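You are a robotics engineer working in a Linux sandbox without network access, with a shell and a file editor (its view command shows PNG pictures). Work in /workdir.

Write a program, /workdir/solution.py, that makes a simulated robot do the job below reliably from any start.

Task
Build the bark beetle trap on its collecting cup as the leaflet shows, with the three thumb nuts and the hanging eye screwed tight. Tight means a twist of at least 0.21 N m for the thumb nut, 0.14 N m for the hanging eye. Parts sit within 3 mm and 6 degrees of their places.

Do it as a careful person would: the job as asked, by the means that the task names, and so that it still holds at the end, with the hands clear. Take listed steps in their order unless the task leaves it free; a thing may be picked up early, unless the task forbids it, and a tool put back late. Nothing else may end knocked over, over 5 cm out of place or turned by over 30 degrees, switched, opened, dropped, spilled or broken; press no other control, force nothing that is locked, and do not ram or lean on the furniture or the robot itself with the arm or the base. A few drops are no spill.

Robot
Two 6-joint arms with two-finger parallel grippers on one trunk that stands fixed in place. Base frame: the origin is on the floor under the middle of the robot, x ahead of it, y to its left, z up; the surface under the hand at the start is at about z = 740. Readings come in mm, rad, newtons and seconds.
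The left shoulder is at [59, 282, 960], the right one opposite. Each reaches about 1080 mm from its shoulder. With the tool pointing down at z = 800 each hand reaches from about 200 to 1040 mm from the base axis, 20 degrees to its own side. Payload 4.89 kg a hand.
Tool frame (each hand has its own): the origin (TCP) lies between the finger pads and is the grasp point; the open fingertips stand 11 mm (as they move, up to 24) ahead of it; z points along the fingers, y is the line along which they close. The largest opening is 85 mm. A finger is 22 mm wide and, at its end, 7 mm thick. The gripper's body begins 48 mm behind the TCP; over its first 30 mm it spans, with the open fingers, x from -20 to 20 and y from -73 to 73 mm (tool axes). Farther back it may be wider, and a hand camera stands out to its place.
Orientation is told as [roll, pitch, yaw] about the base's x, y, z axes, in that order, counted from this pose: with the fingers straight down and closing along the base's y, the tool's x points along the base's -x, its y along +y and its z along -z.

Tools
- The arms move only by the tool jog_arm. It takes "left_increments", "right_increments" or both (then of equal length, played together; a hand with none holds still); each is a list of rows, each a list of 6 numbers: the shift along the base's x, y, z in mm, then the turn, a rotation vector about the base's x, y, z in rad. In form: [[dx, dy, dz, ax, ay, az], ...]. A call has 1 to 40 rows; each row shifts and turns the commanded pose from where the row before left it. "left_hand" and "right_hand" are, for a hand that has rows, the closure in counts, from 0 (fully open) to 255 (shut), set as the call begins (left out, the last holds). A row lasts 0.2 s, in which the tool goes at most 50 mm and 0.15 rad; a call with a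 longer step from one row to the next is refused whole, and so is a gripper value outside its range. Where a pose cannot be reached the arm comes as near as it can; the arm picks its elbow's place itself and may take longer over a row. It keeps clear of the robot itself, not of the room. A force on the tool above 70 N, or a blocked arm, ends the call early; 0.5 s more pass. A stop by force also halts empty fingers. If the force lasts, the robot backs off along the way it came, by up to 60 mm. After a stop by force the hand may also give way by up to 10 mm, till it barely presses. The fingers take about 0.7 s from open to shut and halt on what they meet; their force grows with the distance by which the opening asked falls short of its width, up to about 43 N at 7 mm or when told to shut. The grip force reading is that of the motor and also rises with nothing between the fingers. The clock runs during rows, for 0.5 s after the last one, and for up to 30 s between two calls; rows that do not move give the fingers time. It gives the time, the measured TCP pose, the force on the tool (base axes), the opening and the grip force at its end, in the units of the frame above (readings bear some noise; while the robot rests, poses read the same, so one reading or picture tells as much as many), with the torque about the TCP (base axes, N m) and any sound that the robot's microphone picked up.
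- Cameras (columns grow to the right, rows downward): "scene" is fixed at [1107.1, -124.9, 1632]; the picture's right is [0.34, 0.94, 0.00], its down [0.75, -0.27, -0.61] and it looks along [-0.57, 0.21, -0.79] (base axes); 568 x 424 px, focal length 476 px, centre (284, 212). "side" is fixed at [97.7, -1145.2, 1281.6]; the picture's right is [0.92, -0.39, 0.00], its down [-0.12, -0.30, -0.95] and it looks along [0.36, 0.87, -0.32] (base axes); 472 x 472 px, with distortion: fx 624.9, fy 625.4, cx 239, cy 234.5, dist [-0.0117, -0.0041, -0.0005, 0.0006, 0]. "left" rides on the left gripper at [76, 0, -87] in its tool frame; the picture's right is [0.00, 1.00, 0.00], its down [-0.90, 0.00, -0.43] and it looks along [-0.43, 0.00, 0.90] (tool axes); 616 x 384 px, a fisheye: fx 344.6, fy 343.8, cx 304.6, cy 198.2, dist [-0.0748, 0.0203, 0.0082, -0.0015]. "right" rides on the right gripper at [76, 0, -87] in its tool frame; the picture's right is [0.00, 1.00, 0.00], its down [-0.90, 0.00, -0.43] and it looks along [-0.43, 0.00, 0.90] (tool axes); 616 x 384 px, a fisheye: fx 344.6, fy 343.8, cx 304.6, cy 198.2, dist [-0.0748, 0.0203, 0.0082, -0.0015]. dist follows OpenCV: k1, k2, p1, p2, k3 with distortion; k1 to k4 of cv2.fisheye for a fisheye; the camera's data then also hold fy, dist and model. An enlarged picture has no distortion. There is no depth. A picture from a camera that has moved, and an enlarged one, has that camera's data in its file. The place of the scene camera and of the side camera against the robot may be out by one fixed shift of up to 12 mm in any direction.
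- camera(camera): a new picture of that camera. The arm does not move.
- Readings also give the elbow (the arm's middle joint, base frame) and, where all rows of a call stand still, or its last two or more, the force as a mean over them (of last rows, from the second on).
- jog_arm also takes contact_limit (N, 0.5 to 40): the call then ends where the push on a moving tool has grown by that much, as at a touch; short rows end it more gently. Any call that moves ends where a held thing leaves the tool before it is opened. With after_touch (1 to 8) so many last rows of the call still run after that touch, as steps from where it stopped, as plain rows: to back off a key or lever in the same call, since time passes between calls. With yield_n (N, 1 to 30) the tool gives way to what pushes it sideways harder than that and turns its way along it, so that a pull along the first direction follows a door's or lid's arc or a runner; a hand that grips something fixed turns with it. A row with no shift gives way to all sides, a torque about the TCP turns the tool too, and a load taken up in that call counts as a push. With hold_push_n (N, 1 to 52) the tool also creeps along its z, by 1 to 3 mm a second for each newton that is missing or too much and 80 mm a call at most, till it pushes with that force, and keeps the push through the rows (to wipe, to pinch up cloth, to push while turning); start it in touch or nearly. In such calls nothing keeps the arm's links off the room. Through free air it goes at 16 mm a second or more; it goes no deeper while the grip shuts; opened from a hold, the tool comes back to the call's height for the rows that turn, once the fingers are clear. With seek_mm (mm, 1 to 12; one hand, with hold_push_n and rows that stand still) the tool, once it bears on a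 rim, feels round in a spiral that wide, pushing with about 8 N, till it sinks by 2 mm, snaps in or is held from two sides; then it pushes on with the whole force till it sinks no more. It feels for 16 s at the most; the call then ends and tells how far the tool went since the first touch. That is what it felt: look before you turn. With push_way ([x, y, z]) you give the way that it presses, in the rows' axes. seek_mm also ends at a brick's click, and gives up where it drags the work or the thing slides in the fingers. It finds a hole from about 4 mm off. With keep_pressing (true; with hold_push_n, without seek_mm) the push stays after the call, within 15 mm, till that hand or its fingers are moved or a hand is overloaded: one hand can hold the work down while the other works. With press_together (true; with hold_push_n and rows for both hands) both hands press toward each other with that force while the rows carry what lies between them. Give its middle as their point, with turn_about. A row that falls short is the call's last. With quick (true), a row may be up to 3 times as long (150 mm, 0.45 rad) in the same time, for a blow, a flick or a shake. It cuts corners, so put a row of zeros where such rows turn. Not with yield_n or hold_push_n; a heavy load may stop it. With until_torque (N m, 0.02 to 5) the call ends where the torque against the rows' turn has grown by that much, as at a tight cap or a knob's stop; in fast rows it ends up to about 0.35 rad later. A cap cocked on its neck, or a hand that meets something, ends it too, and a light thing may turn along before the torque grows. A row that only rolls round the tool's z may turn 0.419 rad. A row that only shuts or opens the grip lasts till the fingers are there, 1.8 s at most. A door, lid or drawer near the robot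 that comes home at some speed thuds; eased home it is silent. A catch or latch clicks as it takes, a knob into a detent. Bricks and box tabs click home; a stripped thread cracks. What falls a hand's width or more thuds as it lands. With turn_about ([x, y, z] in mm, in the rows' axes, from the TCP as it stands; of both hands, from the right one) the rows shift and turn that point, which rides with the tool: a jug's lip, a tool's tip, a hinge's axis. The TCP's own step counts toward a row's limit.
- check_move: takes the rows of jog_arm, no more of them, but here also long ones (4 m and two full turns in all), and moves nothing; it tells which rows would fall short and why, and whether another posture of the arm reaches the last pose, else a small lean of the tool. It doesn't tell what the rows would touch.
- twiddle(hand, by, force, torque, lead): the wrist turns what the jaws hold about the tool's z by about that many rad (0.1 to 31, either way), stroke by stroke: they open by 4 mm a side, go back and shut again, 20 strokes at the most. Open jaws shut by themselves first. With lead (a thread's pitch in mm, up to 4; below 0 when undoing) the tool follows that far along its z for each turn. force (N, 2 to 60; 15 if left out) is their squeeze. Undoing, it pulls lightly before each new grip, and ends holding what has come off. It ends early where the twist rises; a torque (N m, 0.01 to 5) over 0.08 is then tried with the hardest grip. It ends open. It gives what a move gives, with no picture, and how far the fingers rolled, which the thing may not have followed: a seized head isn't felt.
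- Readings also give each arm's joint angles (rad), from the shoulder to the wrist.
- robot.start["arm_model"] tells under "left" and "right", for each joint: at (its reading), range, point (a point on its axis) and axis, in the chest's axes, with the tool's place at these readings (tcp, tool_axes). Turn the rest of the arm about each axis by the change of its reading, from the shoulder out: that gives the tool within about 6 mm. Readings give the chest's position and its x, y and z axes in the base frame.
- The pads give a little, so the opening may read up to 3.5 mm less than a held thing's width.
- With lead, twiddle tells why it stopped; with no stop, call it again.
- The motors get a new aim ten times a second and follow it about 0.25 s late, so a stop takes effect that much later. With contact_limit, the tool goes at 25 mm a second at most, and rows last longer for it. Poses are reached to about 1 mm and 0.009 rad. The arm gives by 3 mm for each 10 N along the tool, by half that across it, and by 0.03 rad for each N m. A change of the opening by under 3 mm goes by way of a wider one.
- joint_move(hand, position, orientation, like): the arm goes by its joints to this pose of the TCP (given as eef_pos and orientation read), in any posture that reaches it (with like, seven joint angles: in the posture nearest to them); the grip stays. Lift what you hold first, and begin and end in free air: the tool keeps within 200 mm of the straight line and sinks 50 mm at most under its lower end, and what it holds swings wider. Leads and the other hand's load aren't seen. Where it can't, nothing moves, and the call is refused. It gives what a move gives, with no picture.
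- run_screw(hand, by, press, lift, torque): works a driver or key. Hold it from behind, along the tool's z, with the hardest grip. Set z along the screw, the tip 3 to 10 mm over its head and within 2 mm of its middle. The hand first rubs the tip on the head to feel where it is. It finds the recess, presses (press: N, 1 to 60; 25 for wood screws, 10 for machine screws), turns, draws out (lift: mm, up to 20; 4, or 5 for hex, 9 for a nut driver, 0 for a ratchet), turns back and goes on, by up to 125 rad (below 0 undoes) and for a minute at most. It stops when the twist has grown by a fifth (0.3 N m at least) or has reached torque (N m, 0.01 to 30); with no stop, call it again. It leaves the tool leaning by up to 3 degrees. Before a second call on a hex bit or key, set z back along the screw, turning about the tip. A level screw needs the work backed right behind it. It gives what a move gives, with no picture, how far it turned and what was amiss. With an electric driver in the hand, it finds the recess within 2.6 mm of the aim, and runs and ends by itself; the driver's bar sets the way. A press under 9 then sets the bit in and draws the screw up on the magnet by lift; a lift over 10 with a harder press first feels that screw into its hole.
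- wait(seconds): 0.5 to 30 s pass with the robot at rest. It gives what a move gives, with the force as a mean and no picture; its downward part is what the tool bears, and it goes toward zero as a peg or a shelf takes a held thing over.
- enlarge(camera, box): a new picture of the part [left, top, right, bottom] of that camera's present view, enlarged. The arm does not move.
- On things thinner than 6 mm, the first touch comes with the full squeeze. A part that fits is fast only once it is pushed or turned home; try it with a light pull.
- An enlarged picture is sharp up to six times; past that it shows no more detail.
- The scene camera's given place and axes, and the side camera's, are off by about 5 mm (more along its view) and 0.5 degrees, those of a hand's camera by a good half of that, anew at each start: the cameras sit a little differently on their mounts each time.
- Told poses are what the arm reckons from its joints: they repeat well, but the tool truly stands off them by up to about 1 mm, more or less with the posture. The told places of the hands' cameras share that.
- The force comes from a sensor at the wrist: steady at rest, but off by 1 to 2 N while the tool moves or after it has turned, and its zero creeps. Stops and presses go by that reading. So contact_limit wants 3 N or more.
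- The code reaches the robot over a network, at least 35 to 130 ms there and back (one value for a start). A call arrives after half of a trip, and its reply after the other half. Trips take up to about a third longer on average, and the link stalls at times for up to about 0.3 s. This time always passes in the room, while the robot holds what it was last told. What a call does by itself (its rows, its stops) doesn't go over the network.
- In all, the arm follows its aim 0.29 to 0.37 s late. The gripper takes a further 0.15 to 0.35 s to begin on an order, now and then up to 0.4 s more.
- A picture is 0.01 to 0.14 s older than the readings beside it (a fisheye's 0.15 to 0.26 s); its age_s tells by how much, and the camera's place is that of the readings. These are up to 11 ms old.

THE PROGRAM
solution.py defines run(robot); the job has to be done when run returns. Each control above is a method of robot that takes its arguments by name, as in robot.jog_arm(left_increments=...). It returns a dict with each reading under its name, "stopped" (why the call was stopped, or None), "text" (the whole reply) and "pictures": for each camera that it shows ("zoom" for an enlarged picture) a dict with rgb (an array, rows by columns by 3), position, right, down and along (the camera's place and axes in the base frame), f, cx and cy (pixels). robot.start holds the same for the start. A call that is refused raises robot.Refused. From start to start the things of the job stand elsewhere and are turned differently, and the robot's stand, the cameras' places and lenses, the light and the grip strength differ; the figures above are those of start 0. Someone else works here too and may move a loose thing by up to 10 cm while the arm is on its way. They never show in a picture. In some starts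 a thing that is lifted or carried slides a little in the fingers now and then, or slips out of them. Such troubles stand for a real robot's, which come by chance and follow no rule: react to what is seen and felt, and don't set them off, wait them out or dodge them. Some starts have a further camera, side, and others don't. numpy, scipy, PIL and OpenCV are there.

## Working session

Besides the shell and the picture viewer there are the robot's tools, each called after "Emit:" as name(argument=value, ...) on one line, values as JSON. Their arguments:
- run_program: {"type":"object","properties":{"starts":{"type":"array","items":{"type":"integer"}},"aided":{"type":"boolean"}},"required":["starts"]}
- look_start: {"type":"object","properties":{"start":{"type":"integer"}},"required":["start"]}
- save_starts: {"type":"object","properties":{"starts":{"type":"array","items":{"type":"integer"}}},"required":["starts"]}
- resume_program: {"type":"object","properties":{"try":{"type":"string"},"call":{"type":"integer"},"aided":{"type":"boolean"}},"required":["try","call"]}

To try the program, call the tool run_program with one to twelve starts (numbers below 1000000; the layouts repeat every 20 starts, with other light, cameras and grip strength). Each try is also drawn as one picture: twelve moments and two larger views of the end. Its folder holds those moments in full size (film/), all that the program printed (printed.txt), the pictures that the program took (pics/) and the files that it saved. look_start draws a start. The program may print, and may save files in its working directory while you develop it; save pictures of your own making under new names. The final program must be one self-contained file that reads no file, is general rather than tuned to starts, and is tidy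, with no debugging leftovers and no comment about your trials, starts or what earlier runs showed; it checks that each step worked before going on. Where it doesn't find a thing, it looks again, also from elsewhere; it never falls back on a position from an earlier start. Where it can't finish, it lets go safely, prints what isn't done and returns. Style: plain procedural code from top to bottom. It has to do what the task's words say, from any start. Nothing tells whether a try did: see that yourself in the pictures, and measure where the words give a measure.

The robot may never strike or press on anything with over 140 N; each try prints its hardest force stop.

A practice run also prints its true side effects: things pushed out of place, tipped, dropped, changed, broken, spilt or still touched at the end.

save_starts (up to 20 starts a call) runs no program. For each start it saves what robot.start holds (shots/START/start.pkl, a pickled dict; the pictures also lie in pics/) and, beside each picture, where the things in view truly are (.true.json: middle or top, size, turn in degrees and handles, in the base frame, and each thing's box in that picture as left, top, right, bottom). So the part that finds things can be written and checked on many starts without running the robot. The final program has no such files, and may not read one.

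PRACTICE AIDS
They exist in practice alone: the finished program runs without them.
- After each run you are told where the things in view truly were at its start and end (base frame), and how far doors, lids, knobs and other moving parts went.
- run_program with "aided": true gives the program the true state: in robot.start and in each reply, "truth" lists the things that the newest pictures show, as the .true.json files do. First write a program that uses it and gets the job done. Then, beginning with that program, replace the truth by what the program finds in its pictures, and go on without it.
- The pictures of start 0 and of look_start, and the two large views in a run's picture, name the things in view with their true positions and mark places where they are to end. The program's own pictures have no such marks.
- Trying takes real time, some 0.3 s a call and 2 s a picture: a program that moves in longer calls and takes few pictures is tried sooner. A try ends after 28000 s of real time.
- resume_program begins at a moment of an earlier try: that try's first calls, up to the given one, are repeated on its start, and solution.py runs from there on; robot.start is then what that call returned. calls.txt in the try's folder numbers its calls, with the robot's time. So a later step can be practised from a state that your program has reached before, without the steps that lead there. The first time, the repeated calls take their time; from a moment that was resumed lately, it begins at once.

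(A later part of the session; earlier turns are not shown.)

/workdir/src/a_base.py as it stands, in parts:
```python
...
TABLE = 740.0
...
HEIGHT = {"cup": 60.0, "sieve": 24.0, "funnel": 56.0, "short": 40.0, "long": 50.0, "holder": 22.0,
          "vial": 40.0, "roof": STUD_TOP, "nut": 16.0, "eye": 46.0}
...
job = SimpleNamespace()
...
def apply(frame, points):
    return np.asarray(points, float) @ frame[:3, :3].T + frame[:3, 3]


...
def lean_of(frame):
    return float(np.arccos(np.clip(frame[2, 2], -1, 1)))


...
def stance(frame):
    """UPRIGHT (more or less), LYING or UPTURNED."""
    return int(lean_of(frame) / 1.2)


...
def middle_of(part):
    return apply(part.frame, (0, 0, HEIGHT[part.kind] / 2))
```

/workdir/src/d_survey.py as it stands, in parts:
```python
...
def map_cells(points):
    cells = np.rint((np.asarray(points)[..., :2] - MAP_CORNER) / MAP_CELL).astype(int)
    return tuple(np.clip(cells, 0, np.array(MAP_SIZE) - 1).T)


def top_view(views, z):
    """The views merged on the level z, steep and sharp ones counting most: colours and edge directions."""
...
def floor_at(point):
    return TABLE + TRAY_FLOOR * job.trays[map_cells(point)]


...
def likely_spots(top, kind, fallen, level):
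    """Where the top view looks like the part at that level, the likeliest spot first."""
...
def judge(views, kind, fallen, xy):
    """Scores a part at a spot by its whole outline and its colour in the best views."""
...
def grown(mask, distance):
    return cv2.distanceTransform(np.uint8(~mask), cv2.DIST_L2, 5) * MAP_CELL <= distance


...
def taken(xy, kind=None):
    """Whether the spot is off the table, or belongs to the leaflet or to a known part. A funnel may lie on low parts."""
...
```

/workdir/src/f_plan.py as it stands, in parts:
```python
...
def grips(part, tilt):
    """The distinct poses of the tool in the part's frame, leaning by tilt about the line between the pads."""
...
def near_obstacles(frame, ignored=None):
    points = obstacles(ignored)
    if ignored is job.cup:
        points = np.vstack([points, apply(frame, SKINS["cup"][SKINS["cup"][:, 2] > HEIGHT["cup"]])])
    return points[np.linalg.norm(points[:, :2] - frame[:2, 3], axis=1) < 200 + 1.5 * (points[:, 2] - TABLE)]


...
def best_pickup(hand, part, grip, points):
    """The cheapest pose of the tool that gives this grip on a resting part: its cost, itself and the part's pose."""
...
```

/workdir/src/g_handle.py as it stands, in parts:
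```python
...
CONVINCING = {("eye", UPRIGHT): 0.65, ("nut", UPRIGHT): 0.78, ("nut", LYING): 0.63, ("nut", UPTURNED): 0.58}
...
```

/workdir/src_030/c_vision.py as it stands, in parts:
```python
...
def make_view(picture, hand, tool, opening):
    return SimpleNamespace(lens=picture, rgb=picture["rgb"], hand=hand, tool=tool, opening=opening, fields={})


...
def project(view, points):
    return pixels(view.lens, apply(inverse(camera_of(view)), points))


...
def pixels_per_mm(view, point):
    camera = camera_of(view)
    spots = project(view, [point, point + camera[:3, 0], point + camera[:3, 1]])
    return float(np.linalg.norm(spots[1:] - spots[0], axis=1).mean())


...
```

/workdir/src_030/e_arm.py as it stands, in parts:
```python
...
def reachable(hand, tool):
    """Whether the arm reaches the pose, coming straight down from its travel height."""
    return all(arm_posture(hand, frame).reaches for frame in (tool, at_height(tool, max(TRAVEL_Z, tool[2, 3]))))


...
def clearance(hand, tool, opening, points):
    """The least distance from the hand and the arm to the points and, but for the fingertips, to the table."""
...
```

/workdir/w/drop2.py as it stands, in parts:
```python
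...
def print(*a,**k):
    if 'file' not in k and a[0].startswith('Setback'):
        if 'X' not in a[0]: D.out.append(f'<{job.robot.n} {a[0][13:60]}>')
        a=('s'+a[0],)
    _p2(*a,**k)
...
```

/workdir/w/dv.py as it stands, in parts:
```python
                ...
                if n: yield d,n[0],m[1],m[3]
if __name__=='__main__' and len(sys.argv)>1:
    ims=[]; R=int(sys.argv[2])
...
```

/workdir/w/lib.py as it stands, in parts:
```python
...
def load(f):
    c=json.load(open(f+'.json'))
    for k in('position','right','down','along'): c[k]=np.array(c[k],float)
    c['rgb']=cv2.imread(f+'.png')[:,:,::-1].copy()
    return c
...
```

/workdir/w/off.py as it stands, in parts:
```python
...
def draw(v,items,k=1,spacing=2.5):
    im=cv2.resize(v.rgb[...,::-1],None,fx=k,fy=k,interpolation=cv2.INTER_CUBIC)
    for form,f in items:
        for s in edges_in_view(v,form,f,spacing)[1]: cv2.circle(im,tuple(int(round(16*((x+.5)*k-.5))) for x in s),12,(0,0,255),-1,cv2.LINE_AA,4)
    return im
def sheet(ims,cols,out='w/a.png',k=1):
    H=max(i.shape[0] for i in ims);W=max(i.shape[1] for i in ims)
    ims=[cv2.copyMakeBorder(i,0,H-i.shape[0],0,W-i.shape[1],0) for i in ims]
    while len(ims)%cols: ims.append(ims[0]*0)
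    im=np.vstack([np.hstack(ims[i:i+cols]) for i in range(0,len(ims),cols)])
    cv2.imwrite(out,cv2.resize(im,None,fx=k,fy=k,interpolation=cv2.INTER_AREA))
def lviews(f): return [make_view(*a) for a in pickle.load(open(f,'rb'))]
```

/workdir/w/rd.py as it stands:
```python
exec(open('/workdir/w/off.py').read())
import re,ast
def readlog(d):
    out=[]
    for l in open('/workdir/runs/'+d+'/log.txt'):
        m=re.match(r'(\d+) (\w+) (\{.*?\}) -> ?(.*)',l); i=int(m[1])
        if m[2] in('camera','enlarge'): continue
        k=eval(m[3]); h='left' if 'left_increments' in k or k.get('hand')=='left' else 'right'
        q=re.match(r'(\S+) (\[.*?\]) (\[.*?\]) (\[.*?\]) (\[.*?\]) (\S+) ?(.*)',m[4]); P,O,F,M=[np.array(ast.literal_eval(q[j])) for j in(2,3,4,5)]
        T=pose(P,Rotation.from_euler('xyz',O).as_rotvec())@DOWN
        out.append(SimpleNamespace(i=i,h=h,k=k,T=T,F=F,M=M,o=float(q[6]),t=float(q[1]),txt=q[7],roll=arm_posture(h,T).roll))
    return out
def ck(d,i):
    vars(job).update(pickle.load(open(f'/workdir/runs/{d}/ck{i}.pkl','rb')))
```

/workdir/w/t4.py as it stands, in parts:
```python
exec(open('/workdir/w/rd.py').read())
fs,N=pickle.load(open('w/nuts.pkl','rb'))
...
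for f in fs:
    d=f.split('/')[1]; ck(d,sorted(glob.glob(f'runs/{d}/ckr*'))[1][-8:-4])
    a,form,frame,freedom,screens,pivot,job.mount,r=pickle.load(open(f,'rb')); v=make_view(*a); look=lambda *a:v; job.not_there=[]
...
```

```bash
cd /workdir && cat > w/t6.py <<'EOF'
exec(open('/workdir/w/rd.py').read())
def best_at(d,n):
    R=[]
    for f in sorted(glob.glob(f'runs/{d}/fit{n:03d}_*resting.pkl')):
        a,form,frame,freedom,screens,pivot,job.mount,r=pickle.load(open(f,'rb')); kind='eye' if form.hoop else 'nut'
        R.append((r[1]-CONVINCING.get((kind,stance(frame)),.55)-.15*min(abs(r[0][2,0]),.5),r[0],form,a,kind))
    return max(R,key=lambda o:o[0])
def crop(v,form,fr,mid,k=3.,w=300,txt=''):
    c=project(v,mid)[0]; s=pixels_per_mm(v,mid); k=k/s; M=np.array([[k,0,w/2-k*c[0]],[0,k,w/2-k*c[1]]])
    im=cv2.warpAffine(draw(v,[(form,fr)],1,.3),M,(w,w),flags=cv2.INTER_AREA); cv2.putText(im,txt,(2,14),0,.5,(0,255,255)); return im
def lastck(d,n):
    ck(d,[f[-8:-4] for f in sorted(glob.glob(f'runs/{d}/ckr*')) if int(f[-7:-4])<=n][-1])
if __name__=='__main__':
  ims=[]
  for a in sys.argv[2:]:
    s,*ns=a.split(':'); d=sorted(glob.glob(f'runs/*_start{s}'))[-1][5:]
    for n in ns:
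      lo,hi=map(int,(n.split('-')*2)[:2])
      for n in sorted({int(f.split('/fit')[1][:3]) for f in glob.glob(f'runs/{d}/fit*resting.pkl')}):
        if not lo<=n<=hi: continue
        lastck(d,n); m,fr,form,A,kind=best_at(d,n); mid=apply(fr,(0,0,HEIGHT[kind]/2))
        print(s,n,kind,'%.2f'%m,(mid-(0,0,floor_at(mid))).round(1),'lean %.2f head %.2f roll %.2f'%(lean_of(fr),np.arctan2(fr[1,2],fr[0,2]),fr[2,0]),'inland %.0f'%job.inland[map_cells(mid)])
        ims.append(crop(make_view(*A),form,fr,mid,2.6,230,f'{s}:{n}'))
  sheet(ims,int(sys.argv[1]))
EOF
python3 w/t6.py 6 165:446-473 162:430-440 164:385-395 164:108-117 158:227-236 161:460-611
```

```text
165 446 eye 0.22 [ 710.9 -245.7    6.9] lean 1.78 head -2.80 roll -0.11 inland 220
165 450 eye 0.24 [ 711.8 -245.     5.8] lean 1.80 head -2.80 roll -0.04 inland 220
165 465 eye 0.26 [ 749.  -366.5    7.6] lean 1.78 head 1.56 roll 0.08 inland 116
165 469 eye 0.25 [ 749.1 -367.3    7.1] lean 1.79 head 1.56 roll 0.00 inland 115
165 473 eye 0.26 [ 748.9 -366.5    7.4] lean 1.78 head 1.56 roll 0.08 inland 116
162 433 eye 0.12 [ 736.7 -200.3    7.6] lean 1.78 head 2.33 roll 0.07 inland 199
162 438 eye 0.23 [ 737.3 -202.5    7.1] lean 1.80 head 2.34 roll 0.01 inland 200
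164 389 eye 0.21 [ 819.3 -111.8    9.4] lean 1.77 head 3.14 roll 0.03 inland 259
164 393 eye 0.16 [ 819.1 -112.    12.3] lean 1.80 head -3.12 roll -0.01 inland 259
164 108 nut 0.15 [ 667.6 -110.9    9.1] lean 3.13 head 2.15 roll -0.00 inland 130
164 112 nut 0.18 [ 668.5 -110.3    9. ] lean 3.13 head 1.00 roll -0.01 inland 131
164 117 nut 0.16 [ 668.  -111.7   10.9] lean 2.98 head -1.56 roll 0.03 inland 130
158 227 nut 0.07 [631.5 -73.3   6.7] lean 3.12 head -1.22 roll -0.01 inland 311
158 231 nut 0.15 [631.2 -73.4   7.1] lean 3.12 head -2.10 roll 0.01 inland 311
158 236 nut 0.11 [631.6 -71.8   7.1] lean 2.99 head 1.04 roll 0.15 inland 311
161 464 eye 0.20 [756.   33.2   5.6] lean 1.78 head -0.53 roll -0.07 inland 280
161 469 eye 0.22 [756.7  33.    5.9] lean 1.79 head -0.53 roll -0.01 inland 280
161 474 eye 0.20 [755.7  33.3   5.5] lean 1.78 head -0.53 roll 0.01 inland 280
161 490 eye 0.23 [ 646.4 -159.8    6.8] lean 1.78 head -3.14 roll -0.05 inland 269
161 495 eye 0.25 [ 647.5 -160.1    7.2] lean 1.79 head -3.13 roll 0.01 inland 270
161 504 eye 0.24 [ 646.  -159.7    7.1] lean 1.78 head -3.14 roll -0.05 inland 269
161 509 eye 0.16 [ 646.2 -159.5    7.1] lean 1.78 head -3.14 roll -0.09 inland 269
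161 524 eye 0.17 [719.2  40.8   6.1] lean 1.77 head 2.34 roll 0.02 inland 317
161 528 eye 0.20 [718.6  40.6   7.2] lean 1.79 head 2.34 roll 0.02 inland 317
161 544 eye 0.25 [ 649.7 -160.2    7. ] lean 1.77 head -3.12 roll -0.07 inland 272
161 549 eye 0.17 [ 650.7 -160.1    6.1] lean 1.79 head -3.14 roll 0.06 inland 274
161 564 eye 0.22 [719.4  41.6   7.2] lean 1.78 head 2.37 roll 0.06 inland 316
161 568 eye 0.20 [719.5  41.5   7.5] lean 1.78 head 2.37 roll -0.00 inland 316
161 584 eye 0.25 [ 649.3 -160.7    6.8] lean 1.77 head 3.13 roll -0.06 inland 271
161 589 eye 0.23 [ 651.  -161.2    6.7] lean 1.80 head 3.14 roll 0.01 inland 274
161 593 eye 0.25 [ 649.2 -160.9    7.2] lean 1.79 head 3.13 roll 0.00 inland 271
161 597 eye 0.23 [ 650.8 -160.9    6.9] lean 1.79 head 3.14 roll 0.01 inland 274
161 606 eye 0.21 [ 649.1 -160.5    6.9] lean 1.77 head 3.13 roll -0.06 inland 271
161 611 eye 0.21 [ 651.  -161.2    6.7] lean 1.80 head 3.14 roll -0.00 inland 274
```

View /workdir/w/a.png

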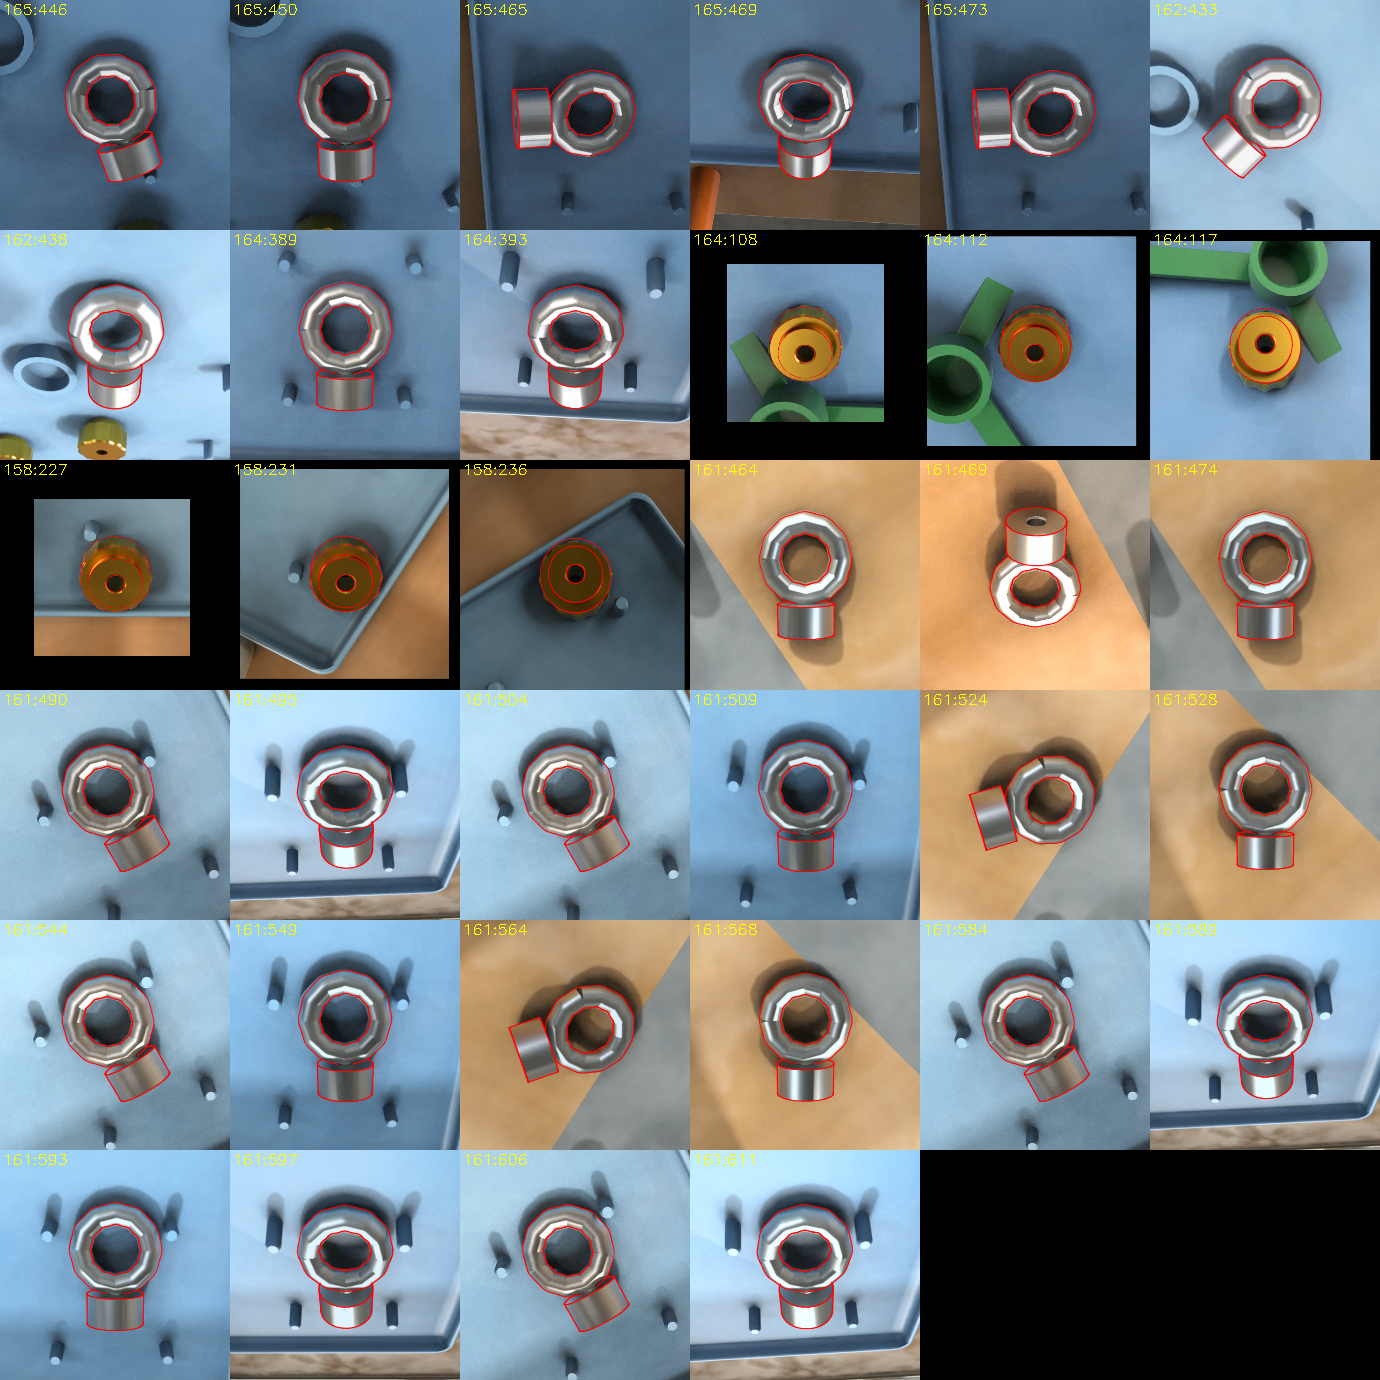

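```bash
cd /workdir && cat > w/t.py <<'EOF'
__name__='x'; exec(open('/workdir/w/t6.py').read())
_pc=pose_cost
def pose_cost(hand,tool,opening,points):
    c=_pc(hand,tool,opening,points)
    if tool[2,2]<-.3 and opening<85: print('    ',hand,'z %.2f'%tool[2,2],reachable(hand,tool),'gap %.1f'%clearance(hand,tool,opening,points),'table %.1f'%clearance(hand,tool,opening,points[:0]),'fix %.1f'%clearance(hand,tool,opening,job.fixtures),round(c,1))
    return c
for s,ns in((165,(465,469)),(162,(433,438)),(164,(389,393)),(161,(524,606,611))):
    d=f'031_start{s}'
    for n in ns:
        lastck(d,n); m,fr,form,A,kind=best_at(d,n); p=SimpleNamespace(kind=kind,frame=fr); print(s,n)
        for t in (.8,-.8,1.,-1.): best_pickup('right',p,grips(p,t)[1],near_obstacles(fr,p))
ims=[]
for s in (161,164,165,162):
    d=f'031_start{s}'; f=sorted(glob.glob(f'runs/{d}/views*'))[1]; ck(d,'r'+f[-7:-4]); V=lviews(f)
    im=np.uint8(top_view(V,TABLE+9).colour)[...,::-1].copy()
    im[job.bare&grown(~job.bare,1.3)]=(0,0,255)
    r=np.argwhere(job.trays); x0=r[:,0].min()-40; ims.append(im[x0:x0+340,60:960][::-1,::-1].copy())
sheet(ims,1)
EOF
python3 w/t.py
```

```text
165 465
     right z -0.55 True gap -22.8 table -22.8 fix -22.8 inf
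     right z -0.55 True gap 0.0 table 7.7 fix 7.7 inf
     right z -0.71 True gap 3.7 table 3.7 fix 3.7 1.8
     right z -0.71 True gap 6.1 table 14.7 fix 14.7 1.1
165 469
     right z -0.55 True gap -25.0 table -25.0 fix -25.0 inf
     right z -0.55 True gap 0.0 table 9.4 fix 9.4 inf
     right z -0.70 True gap 0.0 table 1.7 fix 1.7 inf
     right z -0.70 True gap 0.0 table 16.4 fix 16.4 inf
162 433
     right z -0.55 True gap -23.0 table -23.0 fix -23.0 inf
     right z -0.55 True gap 7.7 table 7.7 fix 7.7 1.0
     right z -0.71 True gap 3.6 table 3.6 fix 3.6 1.7
     right z -0.71 True gap 14.7 table 14.7 fix 14.7 0.6
162 438
     right z -0.54 True gap -25.5 table -25.5 fix -25.5 inf
     right z -0.54 True gap 8.5 table 9.0 fix 9.0 0.9
     right z -0.70 True gap 1.1 table 1.1 fix 1.1 inf
     right z -0.70 True gap 16.1 table 16.1 fix 16.1 0.6
164 389
     right z -0.56 True gap -22.0 table -22.0 fix -22.0 inf
     right z -0.56 False gap -19.1 table -19.1 fix -19.1 inf
     right z -0.72 True gap 4.7 table 4.7 fix 4.7 1.3
     right z -0.72 False gap 16.2 table 16.2 fix 16.2 inf
164 393
     right z -0.54 True gap -26.2 table -26.2 fix -26.2 inf
     right z -0.54 False gap -26.2 table -26.2 fix -26.2 inf
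     right z -0.70 True gap 1.2 table 3.5 fix 3.5 inf
     right z -0.70 False gap 18.7 table 18.7 fix 18.7 inf
161 524
     right z -0.57 True gap -41.4 table -25.6 fix -25.6 inf
     right z -0.57 True gap -41.4 table 5.6 fix 5.6 inf
     right z -0.72 True gap -33.3 table 1.0 fix 1.0 inf
     right z -0.72 True gap -33.3 table 12.6 fix 12.6 inf
161 606
     right z -0.56 True gap -22.4 table -22.4 fix -22.4 inf
     right z -0.56 False gap -22.4 table -22.4 fix -22.4 inf
     right z -0.71 True gap 1.9 table 4.9 fix 4.9 3.1
     right z -0.71 False gap 13.2 table 15.4 fix 15.4 inf
161 611
     right z -0.54 True gap -29.6 table -29.6 fix -29.6 inf
     right z -0.54 False gap -29.6 table -29.6 fix -29.6 inf
     right z -0.70 True gap 1.0 table 1.0 fix 1.0 inf
     right z -0.70 False gap 10.9 table 16.2 fix 16.2 inf
```

View /workdir/w/a.png

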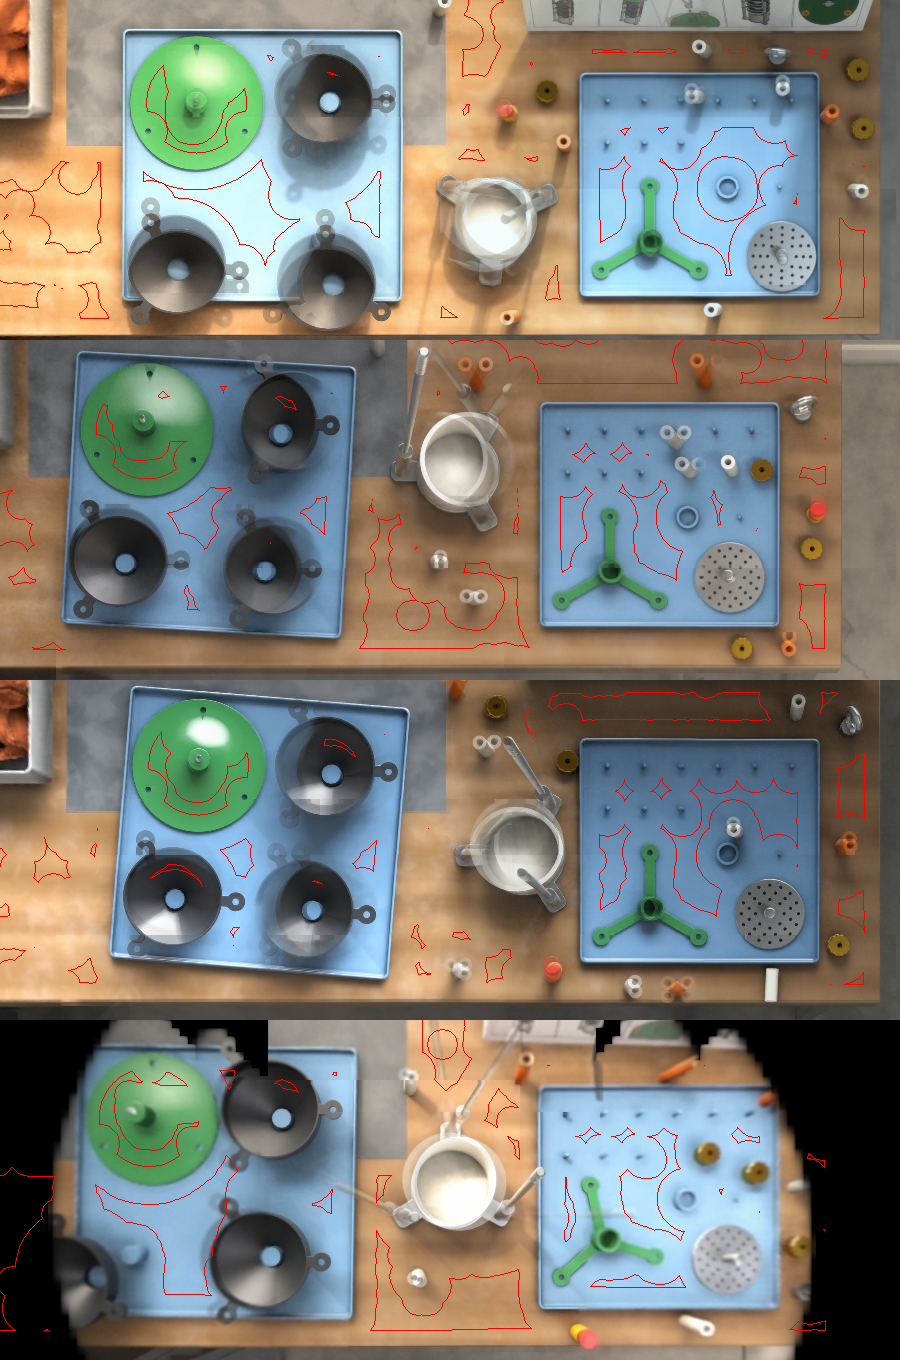

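```bash
cd /workdir && python3 w/t6.py 7 159:90-231 161:89-262 165:160-310 168:91-206 169:113-196 | awk '{printf "%s; ", $0}' | sed 's/  */ /g; s/lean/l/g; s/head [-0-9.]* roll [-0-9.]* inland/in/g; s/ nut//g'
```

```text
159 93 -0.13 [ 646.9 -187.9 14.7] l 3.09 in 252; 159 108 -0.14 [ 646.3 -187.9 15.7] l 3.03 in 251; 159 122 -0.27 [676.6 11.3 10.2] l 1.64 in 282; 159 172 -0.15 [ 646.4 -187.9 15.6] l 3.05 in 251; 159 223 -0.14 [ 646.6 -187.7 15.3] l 3.03 in 251; 159 227 -0.16 [ 647. -187.6 14.8] l 3.06 in 252; 159 231 -0.20 [ 650.7 -185.4 9.9] l 3.11 in 256; 161 89 0.03 [691.7 -13.9 7.3] l 3.11 in 317; 161 93 -0.09 [688.5 -9.8 3.4] l 3.04 in 320; 161 144 0.05 [691.8 -14. 7.4] l 3.10 in 317; 161 148 -0.03 [687.6 -9. 4.6] l 3.07 in 319; 161 152 0.23 [691.5 -14.6 7.6] l 3.00 in 317; 161 156 -0.06 [687.7 -9.5 3.8] l 3.07 in 319; 161 160 0.22 [691.3 -14.5 7.4] l 3.00 in 317; 161 164 -0.03 [690.1 -7.3 6.1] l 3.10 in 320; 161 168 0.20 [692.5 -13.7 7.4] l 3.10 in 316; 161 183 0.13 [545.2 295.4 13.8] l 1.56 in 195; 161 187 -0.05 [537.2 304.1 14.7] l 1.59 in 188; 161 191 0.10 [545.4 295.3 13.6] l 1.56 in 195; 161 195 0.08 [544.1 297.6 15.7] l 1.54 in 194; 161 211 -0.18 [ 613.4 -280.7 16.6] l 1.60 in 201; 161 262 -0.30 [ 453.7 -312.2 9.4] l 1.85 in 68; 165 163 -0.18 [ 771.7 -226.6 8.6] l 3.13 in 254; 165 178 -0.19 [ 771. -226.8 10.7] l 3.03 in 254; 165 193 -0.22 [720.2 -11.2 17.2] l 1.60 in 229; 165 208 -0.18 [ 771.3 -226.5 9.5] l 3.08 in 254; 165 306 0.07 [ 598.8 -418. 14.3] l 1.55 in 65; 165 310 0.05 [ 599.4 -419.6 10.8] l 1.59 in 62; 168 91 -0.18 [488.7 -11.4 14.1] l 1.41 in 48; 168 140 0.11 [ 731.5 -290.8 14.2] l 1.56 in 191; 168 144 -0.09 [ 730. -287.6 15.8] l 1.54 in 195; 168 206 0.16 [ 731.1 -290.8 14.7] l 1.54 in 191; 169 113 -0.49 [871.3 587.3 5.5] l 3.02 in 70; 169 162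 0.09 [846.6 610.4 23.3] l 1.37 in 63; 169 166 -0.05 [860.9 612.8 15.5] l 1.45 in 53; 169 175 -0.05 [871.2 618. 5.6] l 1.42 in 44; 169 179 0.02 [883.2 617.7 20.1] l 1.50 in 38; 169 183 -0.02 [871.3 619. 15.4] l 1.54 in 43; 169 192 0.01 [873.8 624.8 7.6] l 1.55 in 36; 169 196 -0.13 [874.5 610.6 20.1] l 1.53 in 47; 
```

View /workdir/w/a.png

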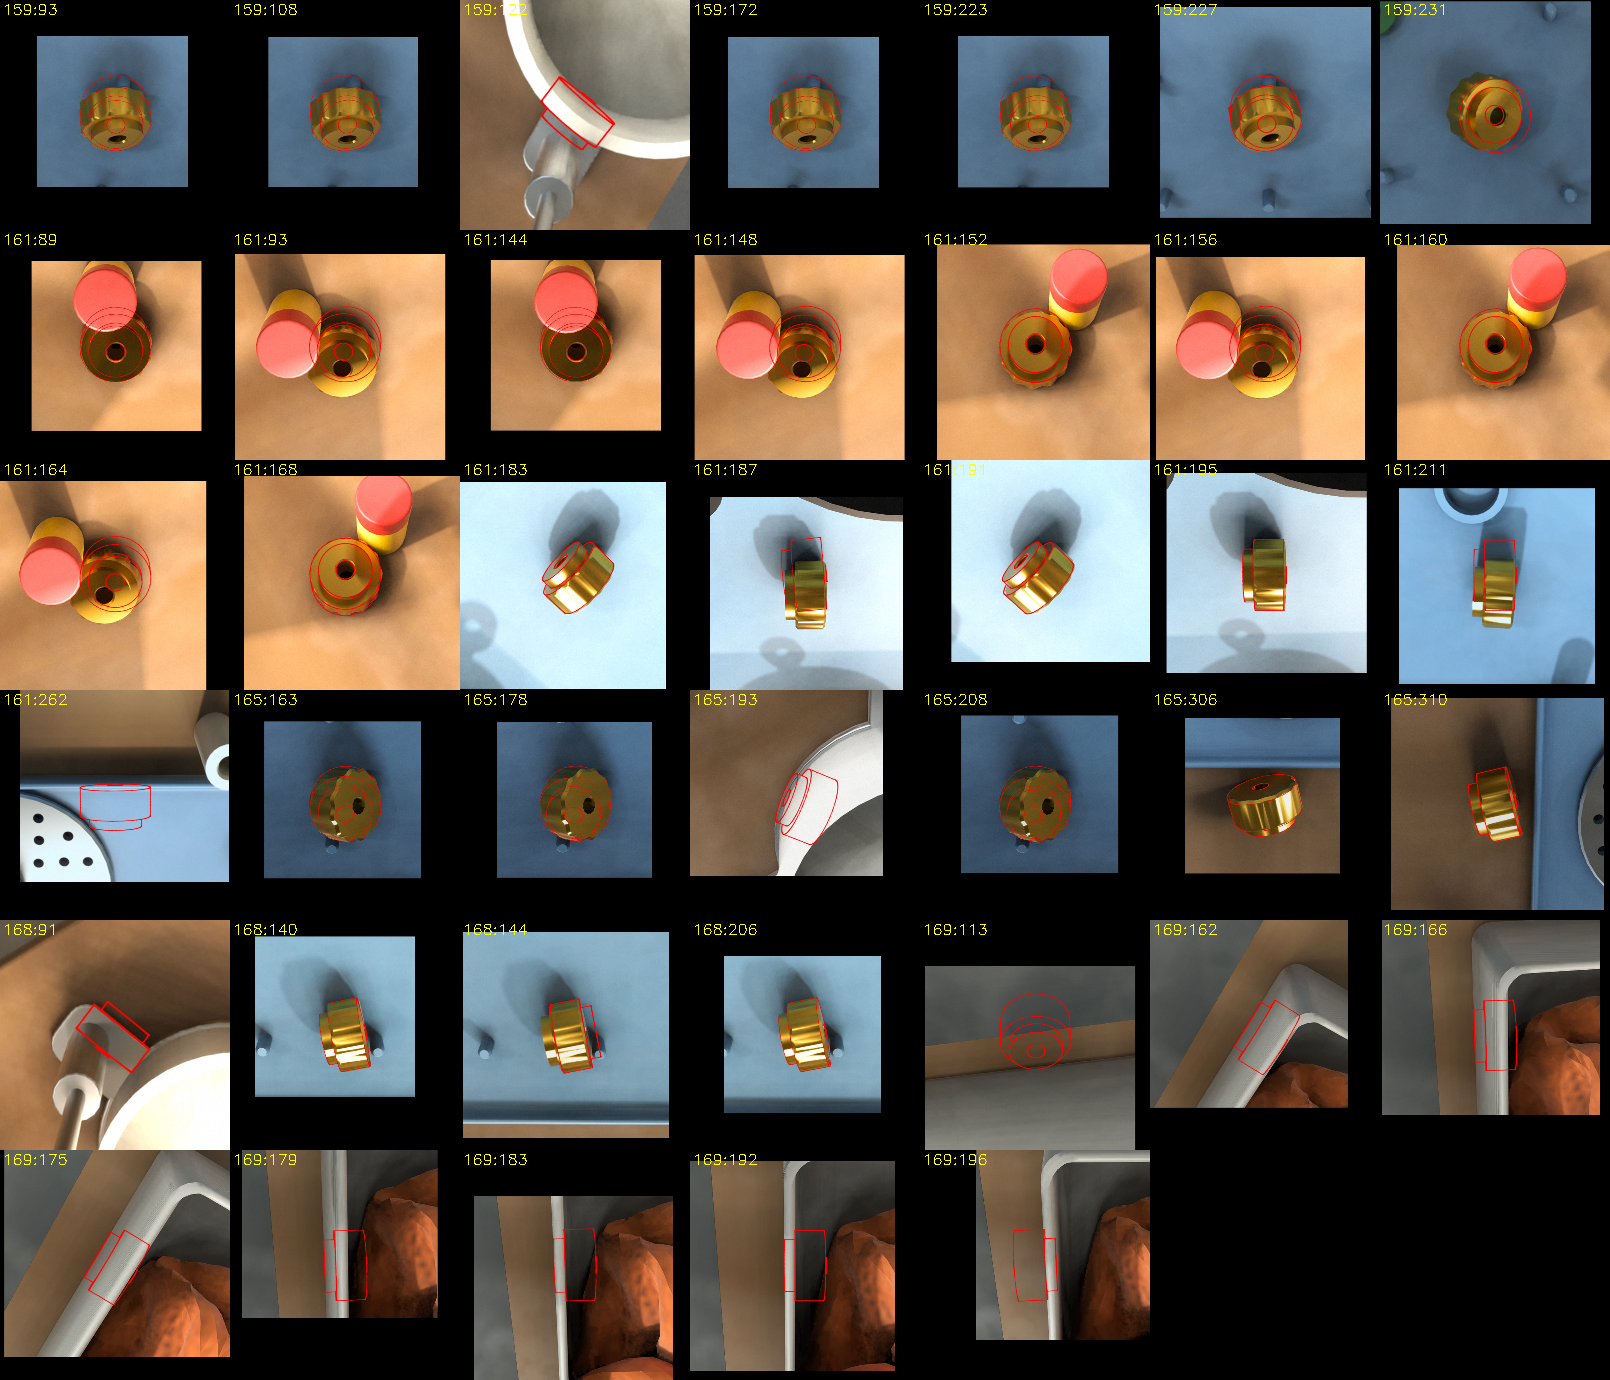

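```bash
cd /workdir && cat > w/t.py <<'EOF'
exec(open('/workdir/w/rd.py').read())
ims=[]
for s,n in ((163,240),(166,195),(168,275),(169,150)):
    d=f'031_start{s}'; f=[f for f in sorted(glob.glob(f'runs/{d}/views*.pkl')) if int(f[-7:-4])>=int(n)][0]; ck(d,'r'+f[-7:-4]); V=lviews(f); print(f,len(V))
    im=np.uint8(top_view(V,TABLE+12).colour)[...,::-1].copy()
    r,c=map_cells(job.last_seen['nut']); cv2.drawMarker(im,(int(c),int(r)),(0,0,255),0,10)
    r=np.argwhere(job.trays); x0=r[:,0].min()-40; ims.append(im[x0:x0+390,60:1020][::-1,::-1].copy())
sheet(ims,2,k=.8,out='w/b.png')
EOF
python3 w/t.py; python3 w/t6.py 8 169:415-640 | awk '{printf "%s; ", $0}' | sed 's/  */ /g; s/lean/l/g; s/inland [0-9]*//g; s/169 //g; s/ eye//g'; python3 -c "
import cv2; a=cv2.imread('w/a.png'); cv2.imwrite('w/a.png',cv2.resize(a,None,fx=.75,fy=.75,interpolation=3))"
```

```text
runs/031_start163/views247.pkl 28
runs/031_start166/views201.pkl 28
runs/031_start168/views286.pkl 28
runs/031_start169/views159.pkl 28
419 0.23 [ 805.7 -146.5 6.9] l 1.77 head -1.80 roll -0.07 ; 423 0.17 [ 805.6 -145.8 7. ] l 1.78 head -1.79 roll 0.04 ; 431 0.17 [ 805.5 -146.9 7.3] l 1.78 head -1.80 roll -0.07 ; 435 0.13 [ 805.3 -146.2 7. ] l 1.78 head -1.79 roll 0.04 ; 450 0.30 [591.7 174.4 7.7] l 1.78 head 2.39 roll 0.08 ; 454 0.15 [592.8 173.5 7.2] l 1.78 head 2.39 roll -0.01 ; 471 0.11 [ 809.1 -101.4 11.1] l 1.55 head 3.11 roll -0.53 ; 475 0.14 [ 809.3 -100.8 10.4] l 1.54 head 3.11 roll -0.41 ; 490 0.24 [589.4 172.1 6.9] l 1.79 head 2.35 roll 0.08 ; 494 0.22 [590.6 170.9 6.1] l 1.81 head 2.34 roll -0.02 ; 511 0.05 [ 811.4 -102.6 5.6] l 1.64 head -3.12 roll -0.43 ; 515 0.20 [ 809.4 -101.6 9. ] l 1.61 head -3.08 roll -0.28 ; 530 0.19 [586.6 169.7 7.2] l 1.78 head -3.12 roll 0.03 ; 534 0.14 [587.4 169.7 7. ] l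 1.77 head -3.13 roll -0.06 ; 551 0.10 [ 808.8 -104.1 6.8] l 1.60 head -3.06 roll -0.05 ; 555 0.08 [ 808. -103.6 8.7] l 1.60 head -3.09 roll -0.05 ; 564 0.09 [ 809.7 -104.6 8.3] l 1.55 head -3.02 roll -0.10 ; 568 0.05 [ 809.4 -103.7 9. ] l 1.57 head -3.04 roll -0.48 ; 572 0.07 [ 810.9 -104.1 5.9] l 1.60 head -3.05 roll -0.46 ; 576 0.14 [ 809. -103.6 9.3] l 1.57 head -3.05 roll -0.32 ; 591 0.17 [587. 171.4 7.2] l 1.79 head -3.14 roll 0.03 ; 595 0.16 [587.3 171.6 7.6] l 1.75 head 3.14 roll -0.10 ; 612 0.13 [808.6 -99. 8.4] l 1.65 head 3.13 roll -0.08 ; 616 0.12 [810.7 -99.1 6.5] l 1.70 head -3.14 roll 0.11 ; 631 0.25 [585.2 172.2 7.2] l 1.79 head 2.35 roll 0.07 ; 635 0.12 [585.6 171.9 7.3] l 1.79 head 2.35 roll -0.04 ; 
```

View /workdir/w/b.png

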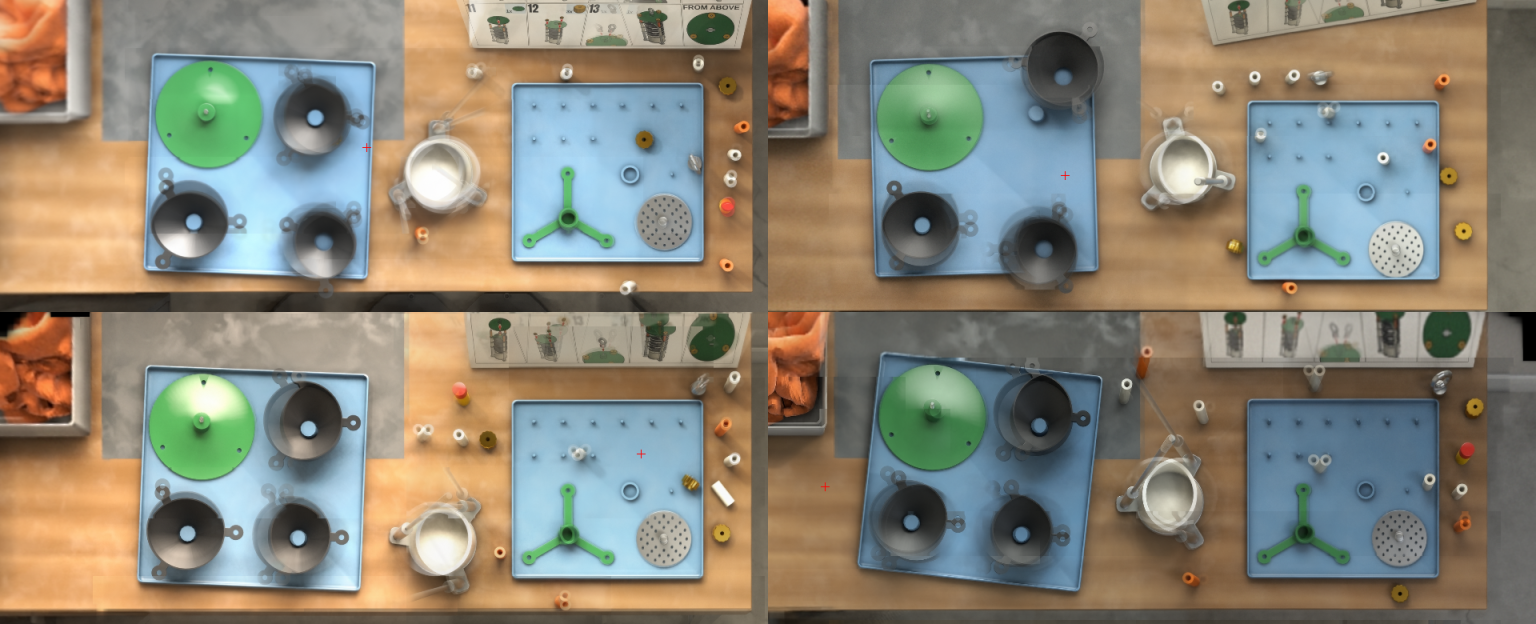

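View /workdir/w/a.png

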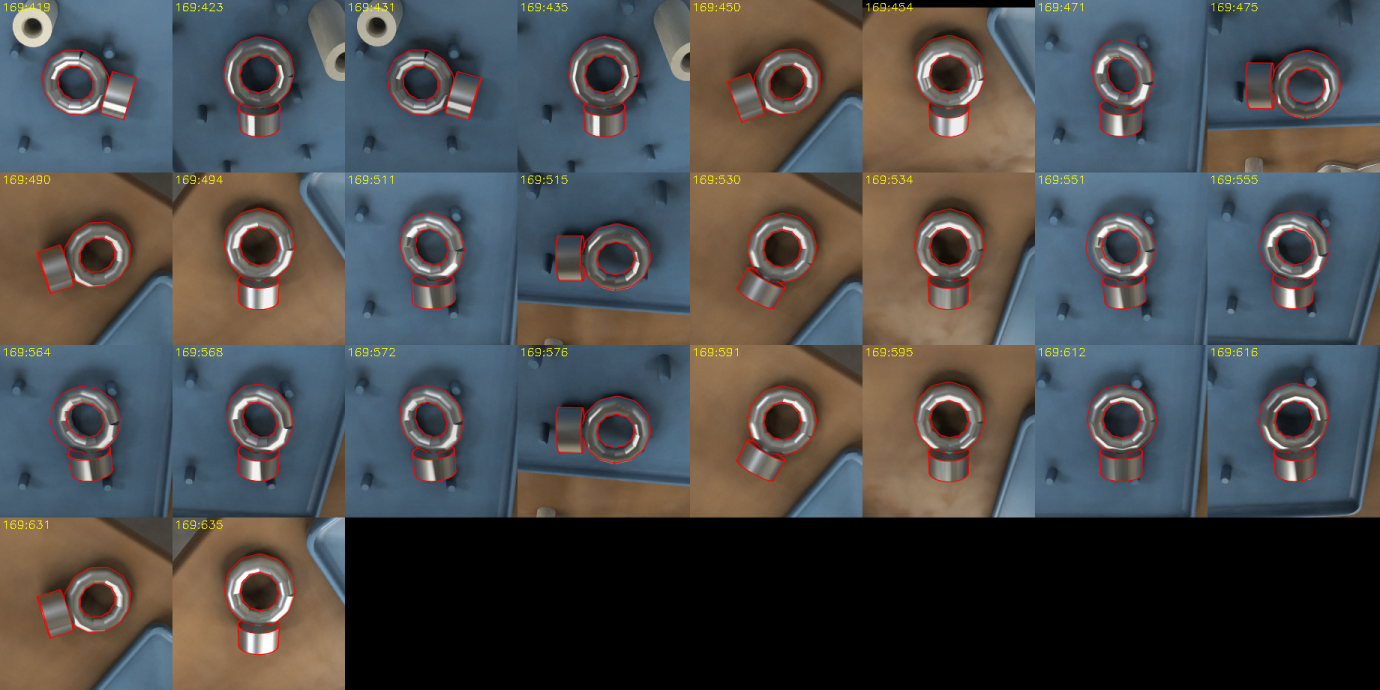

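```bash
cd /workdir && cat > w/t7.py <<'EOF'
exec(open('/workdir/w/rd.py').read())
ims=[]
for s,n,true in ((166,195,(462,-30)),(168,275,(692,-385)),(168,130,(731,-291)),(165,290,(599,-418)),(159,160,(646,-188)),(161,250,(613,-280)),(165,170,(771,-226))):
    d=f'031_start{s}'; f=[f for f in sorted(glob.glob(f'runs/{d}/views*.pkl')) if int(f[-7:-4])>=int(n)][0]; ck(d,'r'+f[-7:-4]); V=lviews(f)
    top=top_view(V,TABLE+20); out=[]
    for fallen in (False,True):
        sp=[xy for xy in likely_spots(top,'nut',fallen,20)[:200] if not taken(xy,'nut')]
        ds=np.linalg.norm(np.array(sp)-true,axis=1); i=int(np.argmax(ds<16)) if ds.min()<16 else -1
        J=[judge(V,'nut',fallen,xy) for xy in sp[:23]]
        out.append((fallen,i,round(judge(V,'nut',fallen,sp[i]).score,2) if i>=0 else None,sp[i].round(), [(round(float(p.score),2),*middle_of(p)[:2].round().astype(int).tolist()) for p in sorted(J,key=lambda p:-p.score)[:4]]))
    print(s,f[-7:-4],len(V),len(job.parts),*out,sep=' ')
    r,c=map_cells(np.array(true)); ims.append(cv2.resize(np.uint8(top.colour)[r-30:r+30,c-30:c+30][::-1,::-1,::-1],None,fx=3,fy=3))
sheet(ims,7)
EOF
python3 w/t7.py | sed 's/np.float64//g'
```

```text
166 201 28 21 (False, -1, None, array([655., 695.]), [(0.22, 633, 702), (0.21, 652, 643), (0.21, 678, 645), (0.18, 707, 645)]) (True, -1, None, array([570., 521.]), [(0.28, 398, -77), (0.28, 624, 697), (0.25, 400, 366), (0.24, 392, -94)])
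168 286 28 20 (False, -1, None, array([694.,  78.]), [(0.37, 648, -386), (0.16, 700, -32), (0.16, 751, 596), (0.15, 857, 592)]) (True, -1, None, array([810., 256.]), [(0.31, 494, -128), (0.3, 493, -374), (0.13, 487, 461), (0.12, 725, 594)])
168 137 28 20 (False, 1, (0.32), array([ 732., -289.]), [(0.32, 726, -294), (0.13, 708, 27), (0.12, 982, 113), (0.12, 783, 590)]) (True, -1, None, array([ 762., -130.]), [(0.26, 487, -122), (0.15, 726, 640), (0.13, 487, 460), (0.13, 737, 592)])
165 303 28 20 (False, 3, (0.31), array([ 598., -416.]), [(0.31, 598, -417), (0.25, 769, -222), (0.22, 806, 596), (0.18, 879, 601)]) (True, 65, (0.2), array([ 595., -405.]), [(0.28, 541, -121), (0.27, 523, 161), (0.27, 525, 183), (0.26, 541, -146)])
159 169 28 20 (False, 0, (0.38), array([ 649., -189.]), [(0.38, 649, -188), (0.19, 906, 586), (0.08, 822, 680), (0.05, 712, 635)]) (True, 89, (0.06), array([ 656., -186.]), [(0.16, 677, 649), (0.14, 908, 586), (0.13, 907, 586), (0.11, 902, 626)])
161 259 28 20 (False, 1, (0.27), array([ 624., -281.]), [(0.27, 620, -284), (0.19, 409, 2), (0.16, 872, 612), (0.15, 703, 599)]) (True, -1, None, array([459., 126.]), [(0.32, 442, -308), (0.3, 442, -209), (0.3, 442, -310), (0.29, 442, -170)])
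165 175 4 20 (False, 0, (0.48), array([ 770., -228.]), [(0.48, 770, -226), (0.37, 599, -419), (0.28, 604, -23), (0.28, 604, -24)]) (True, 14, (0.2), array([ 768., -222.]), [(0.45, 621, -48), (0.25, 600, -413), (0.23, 678, -98), (0.2, 618, -99)])
```

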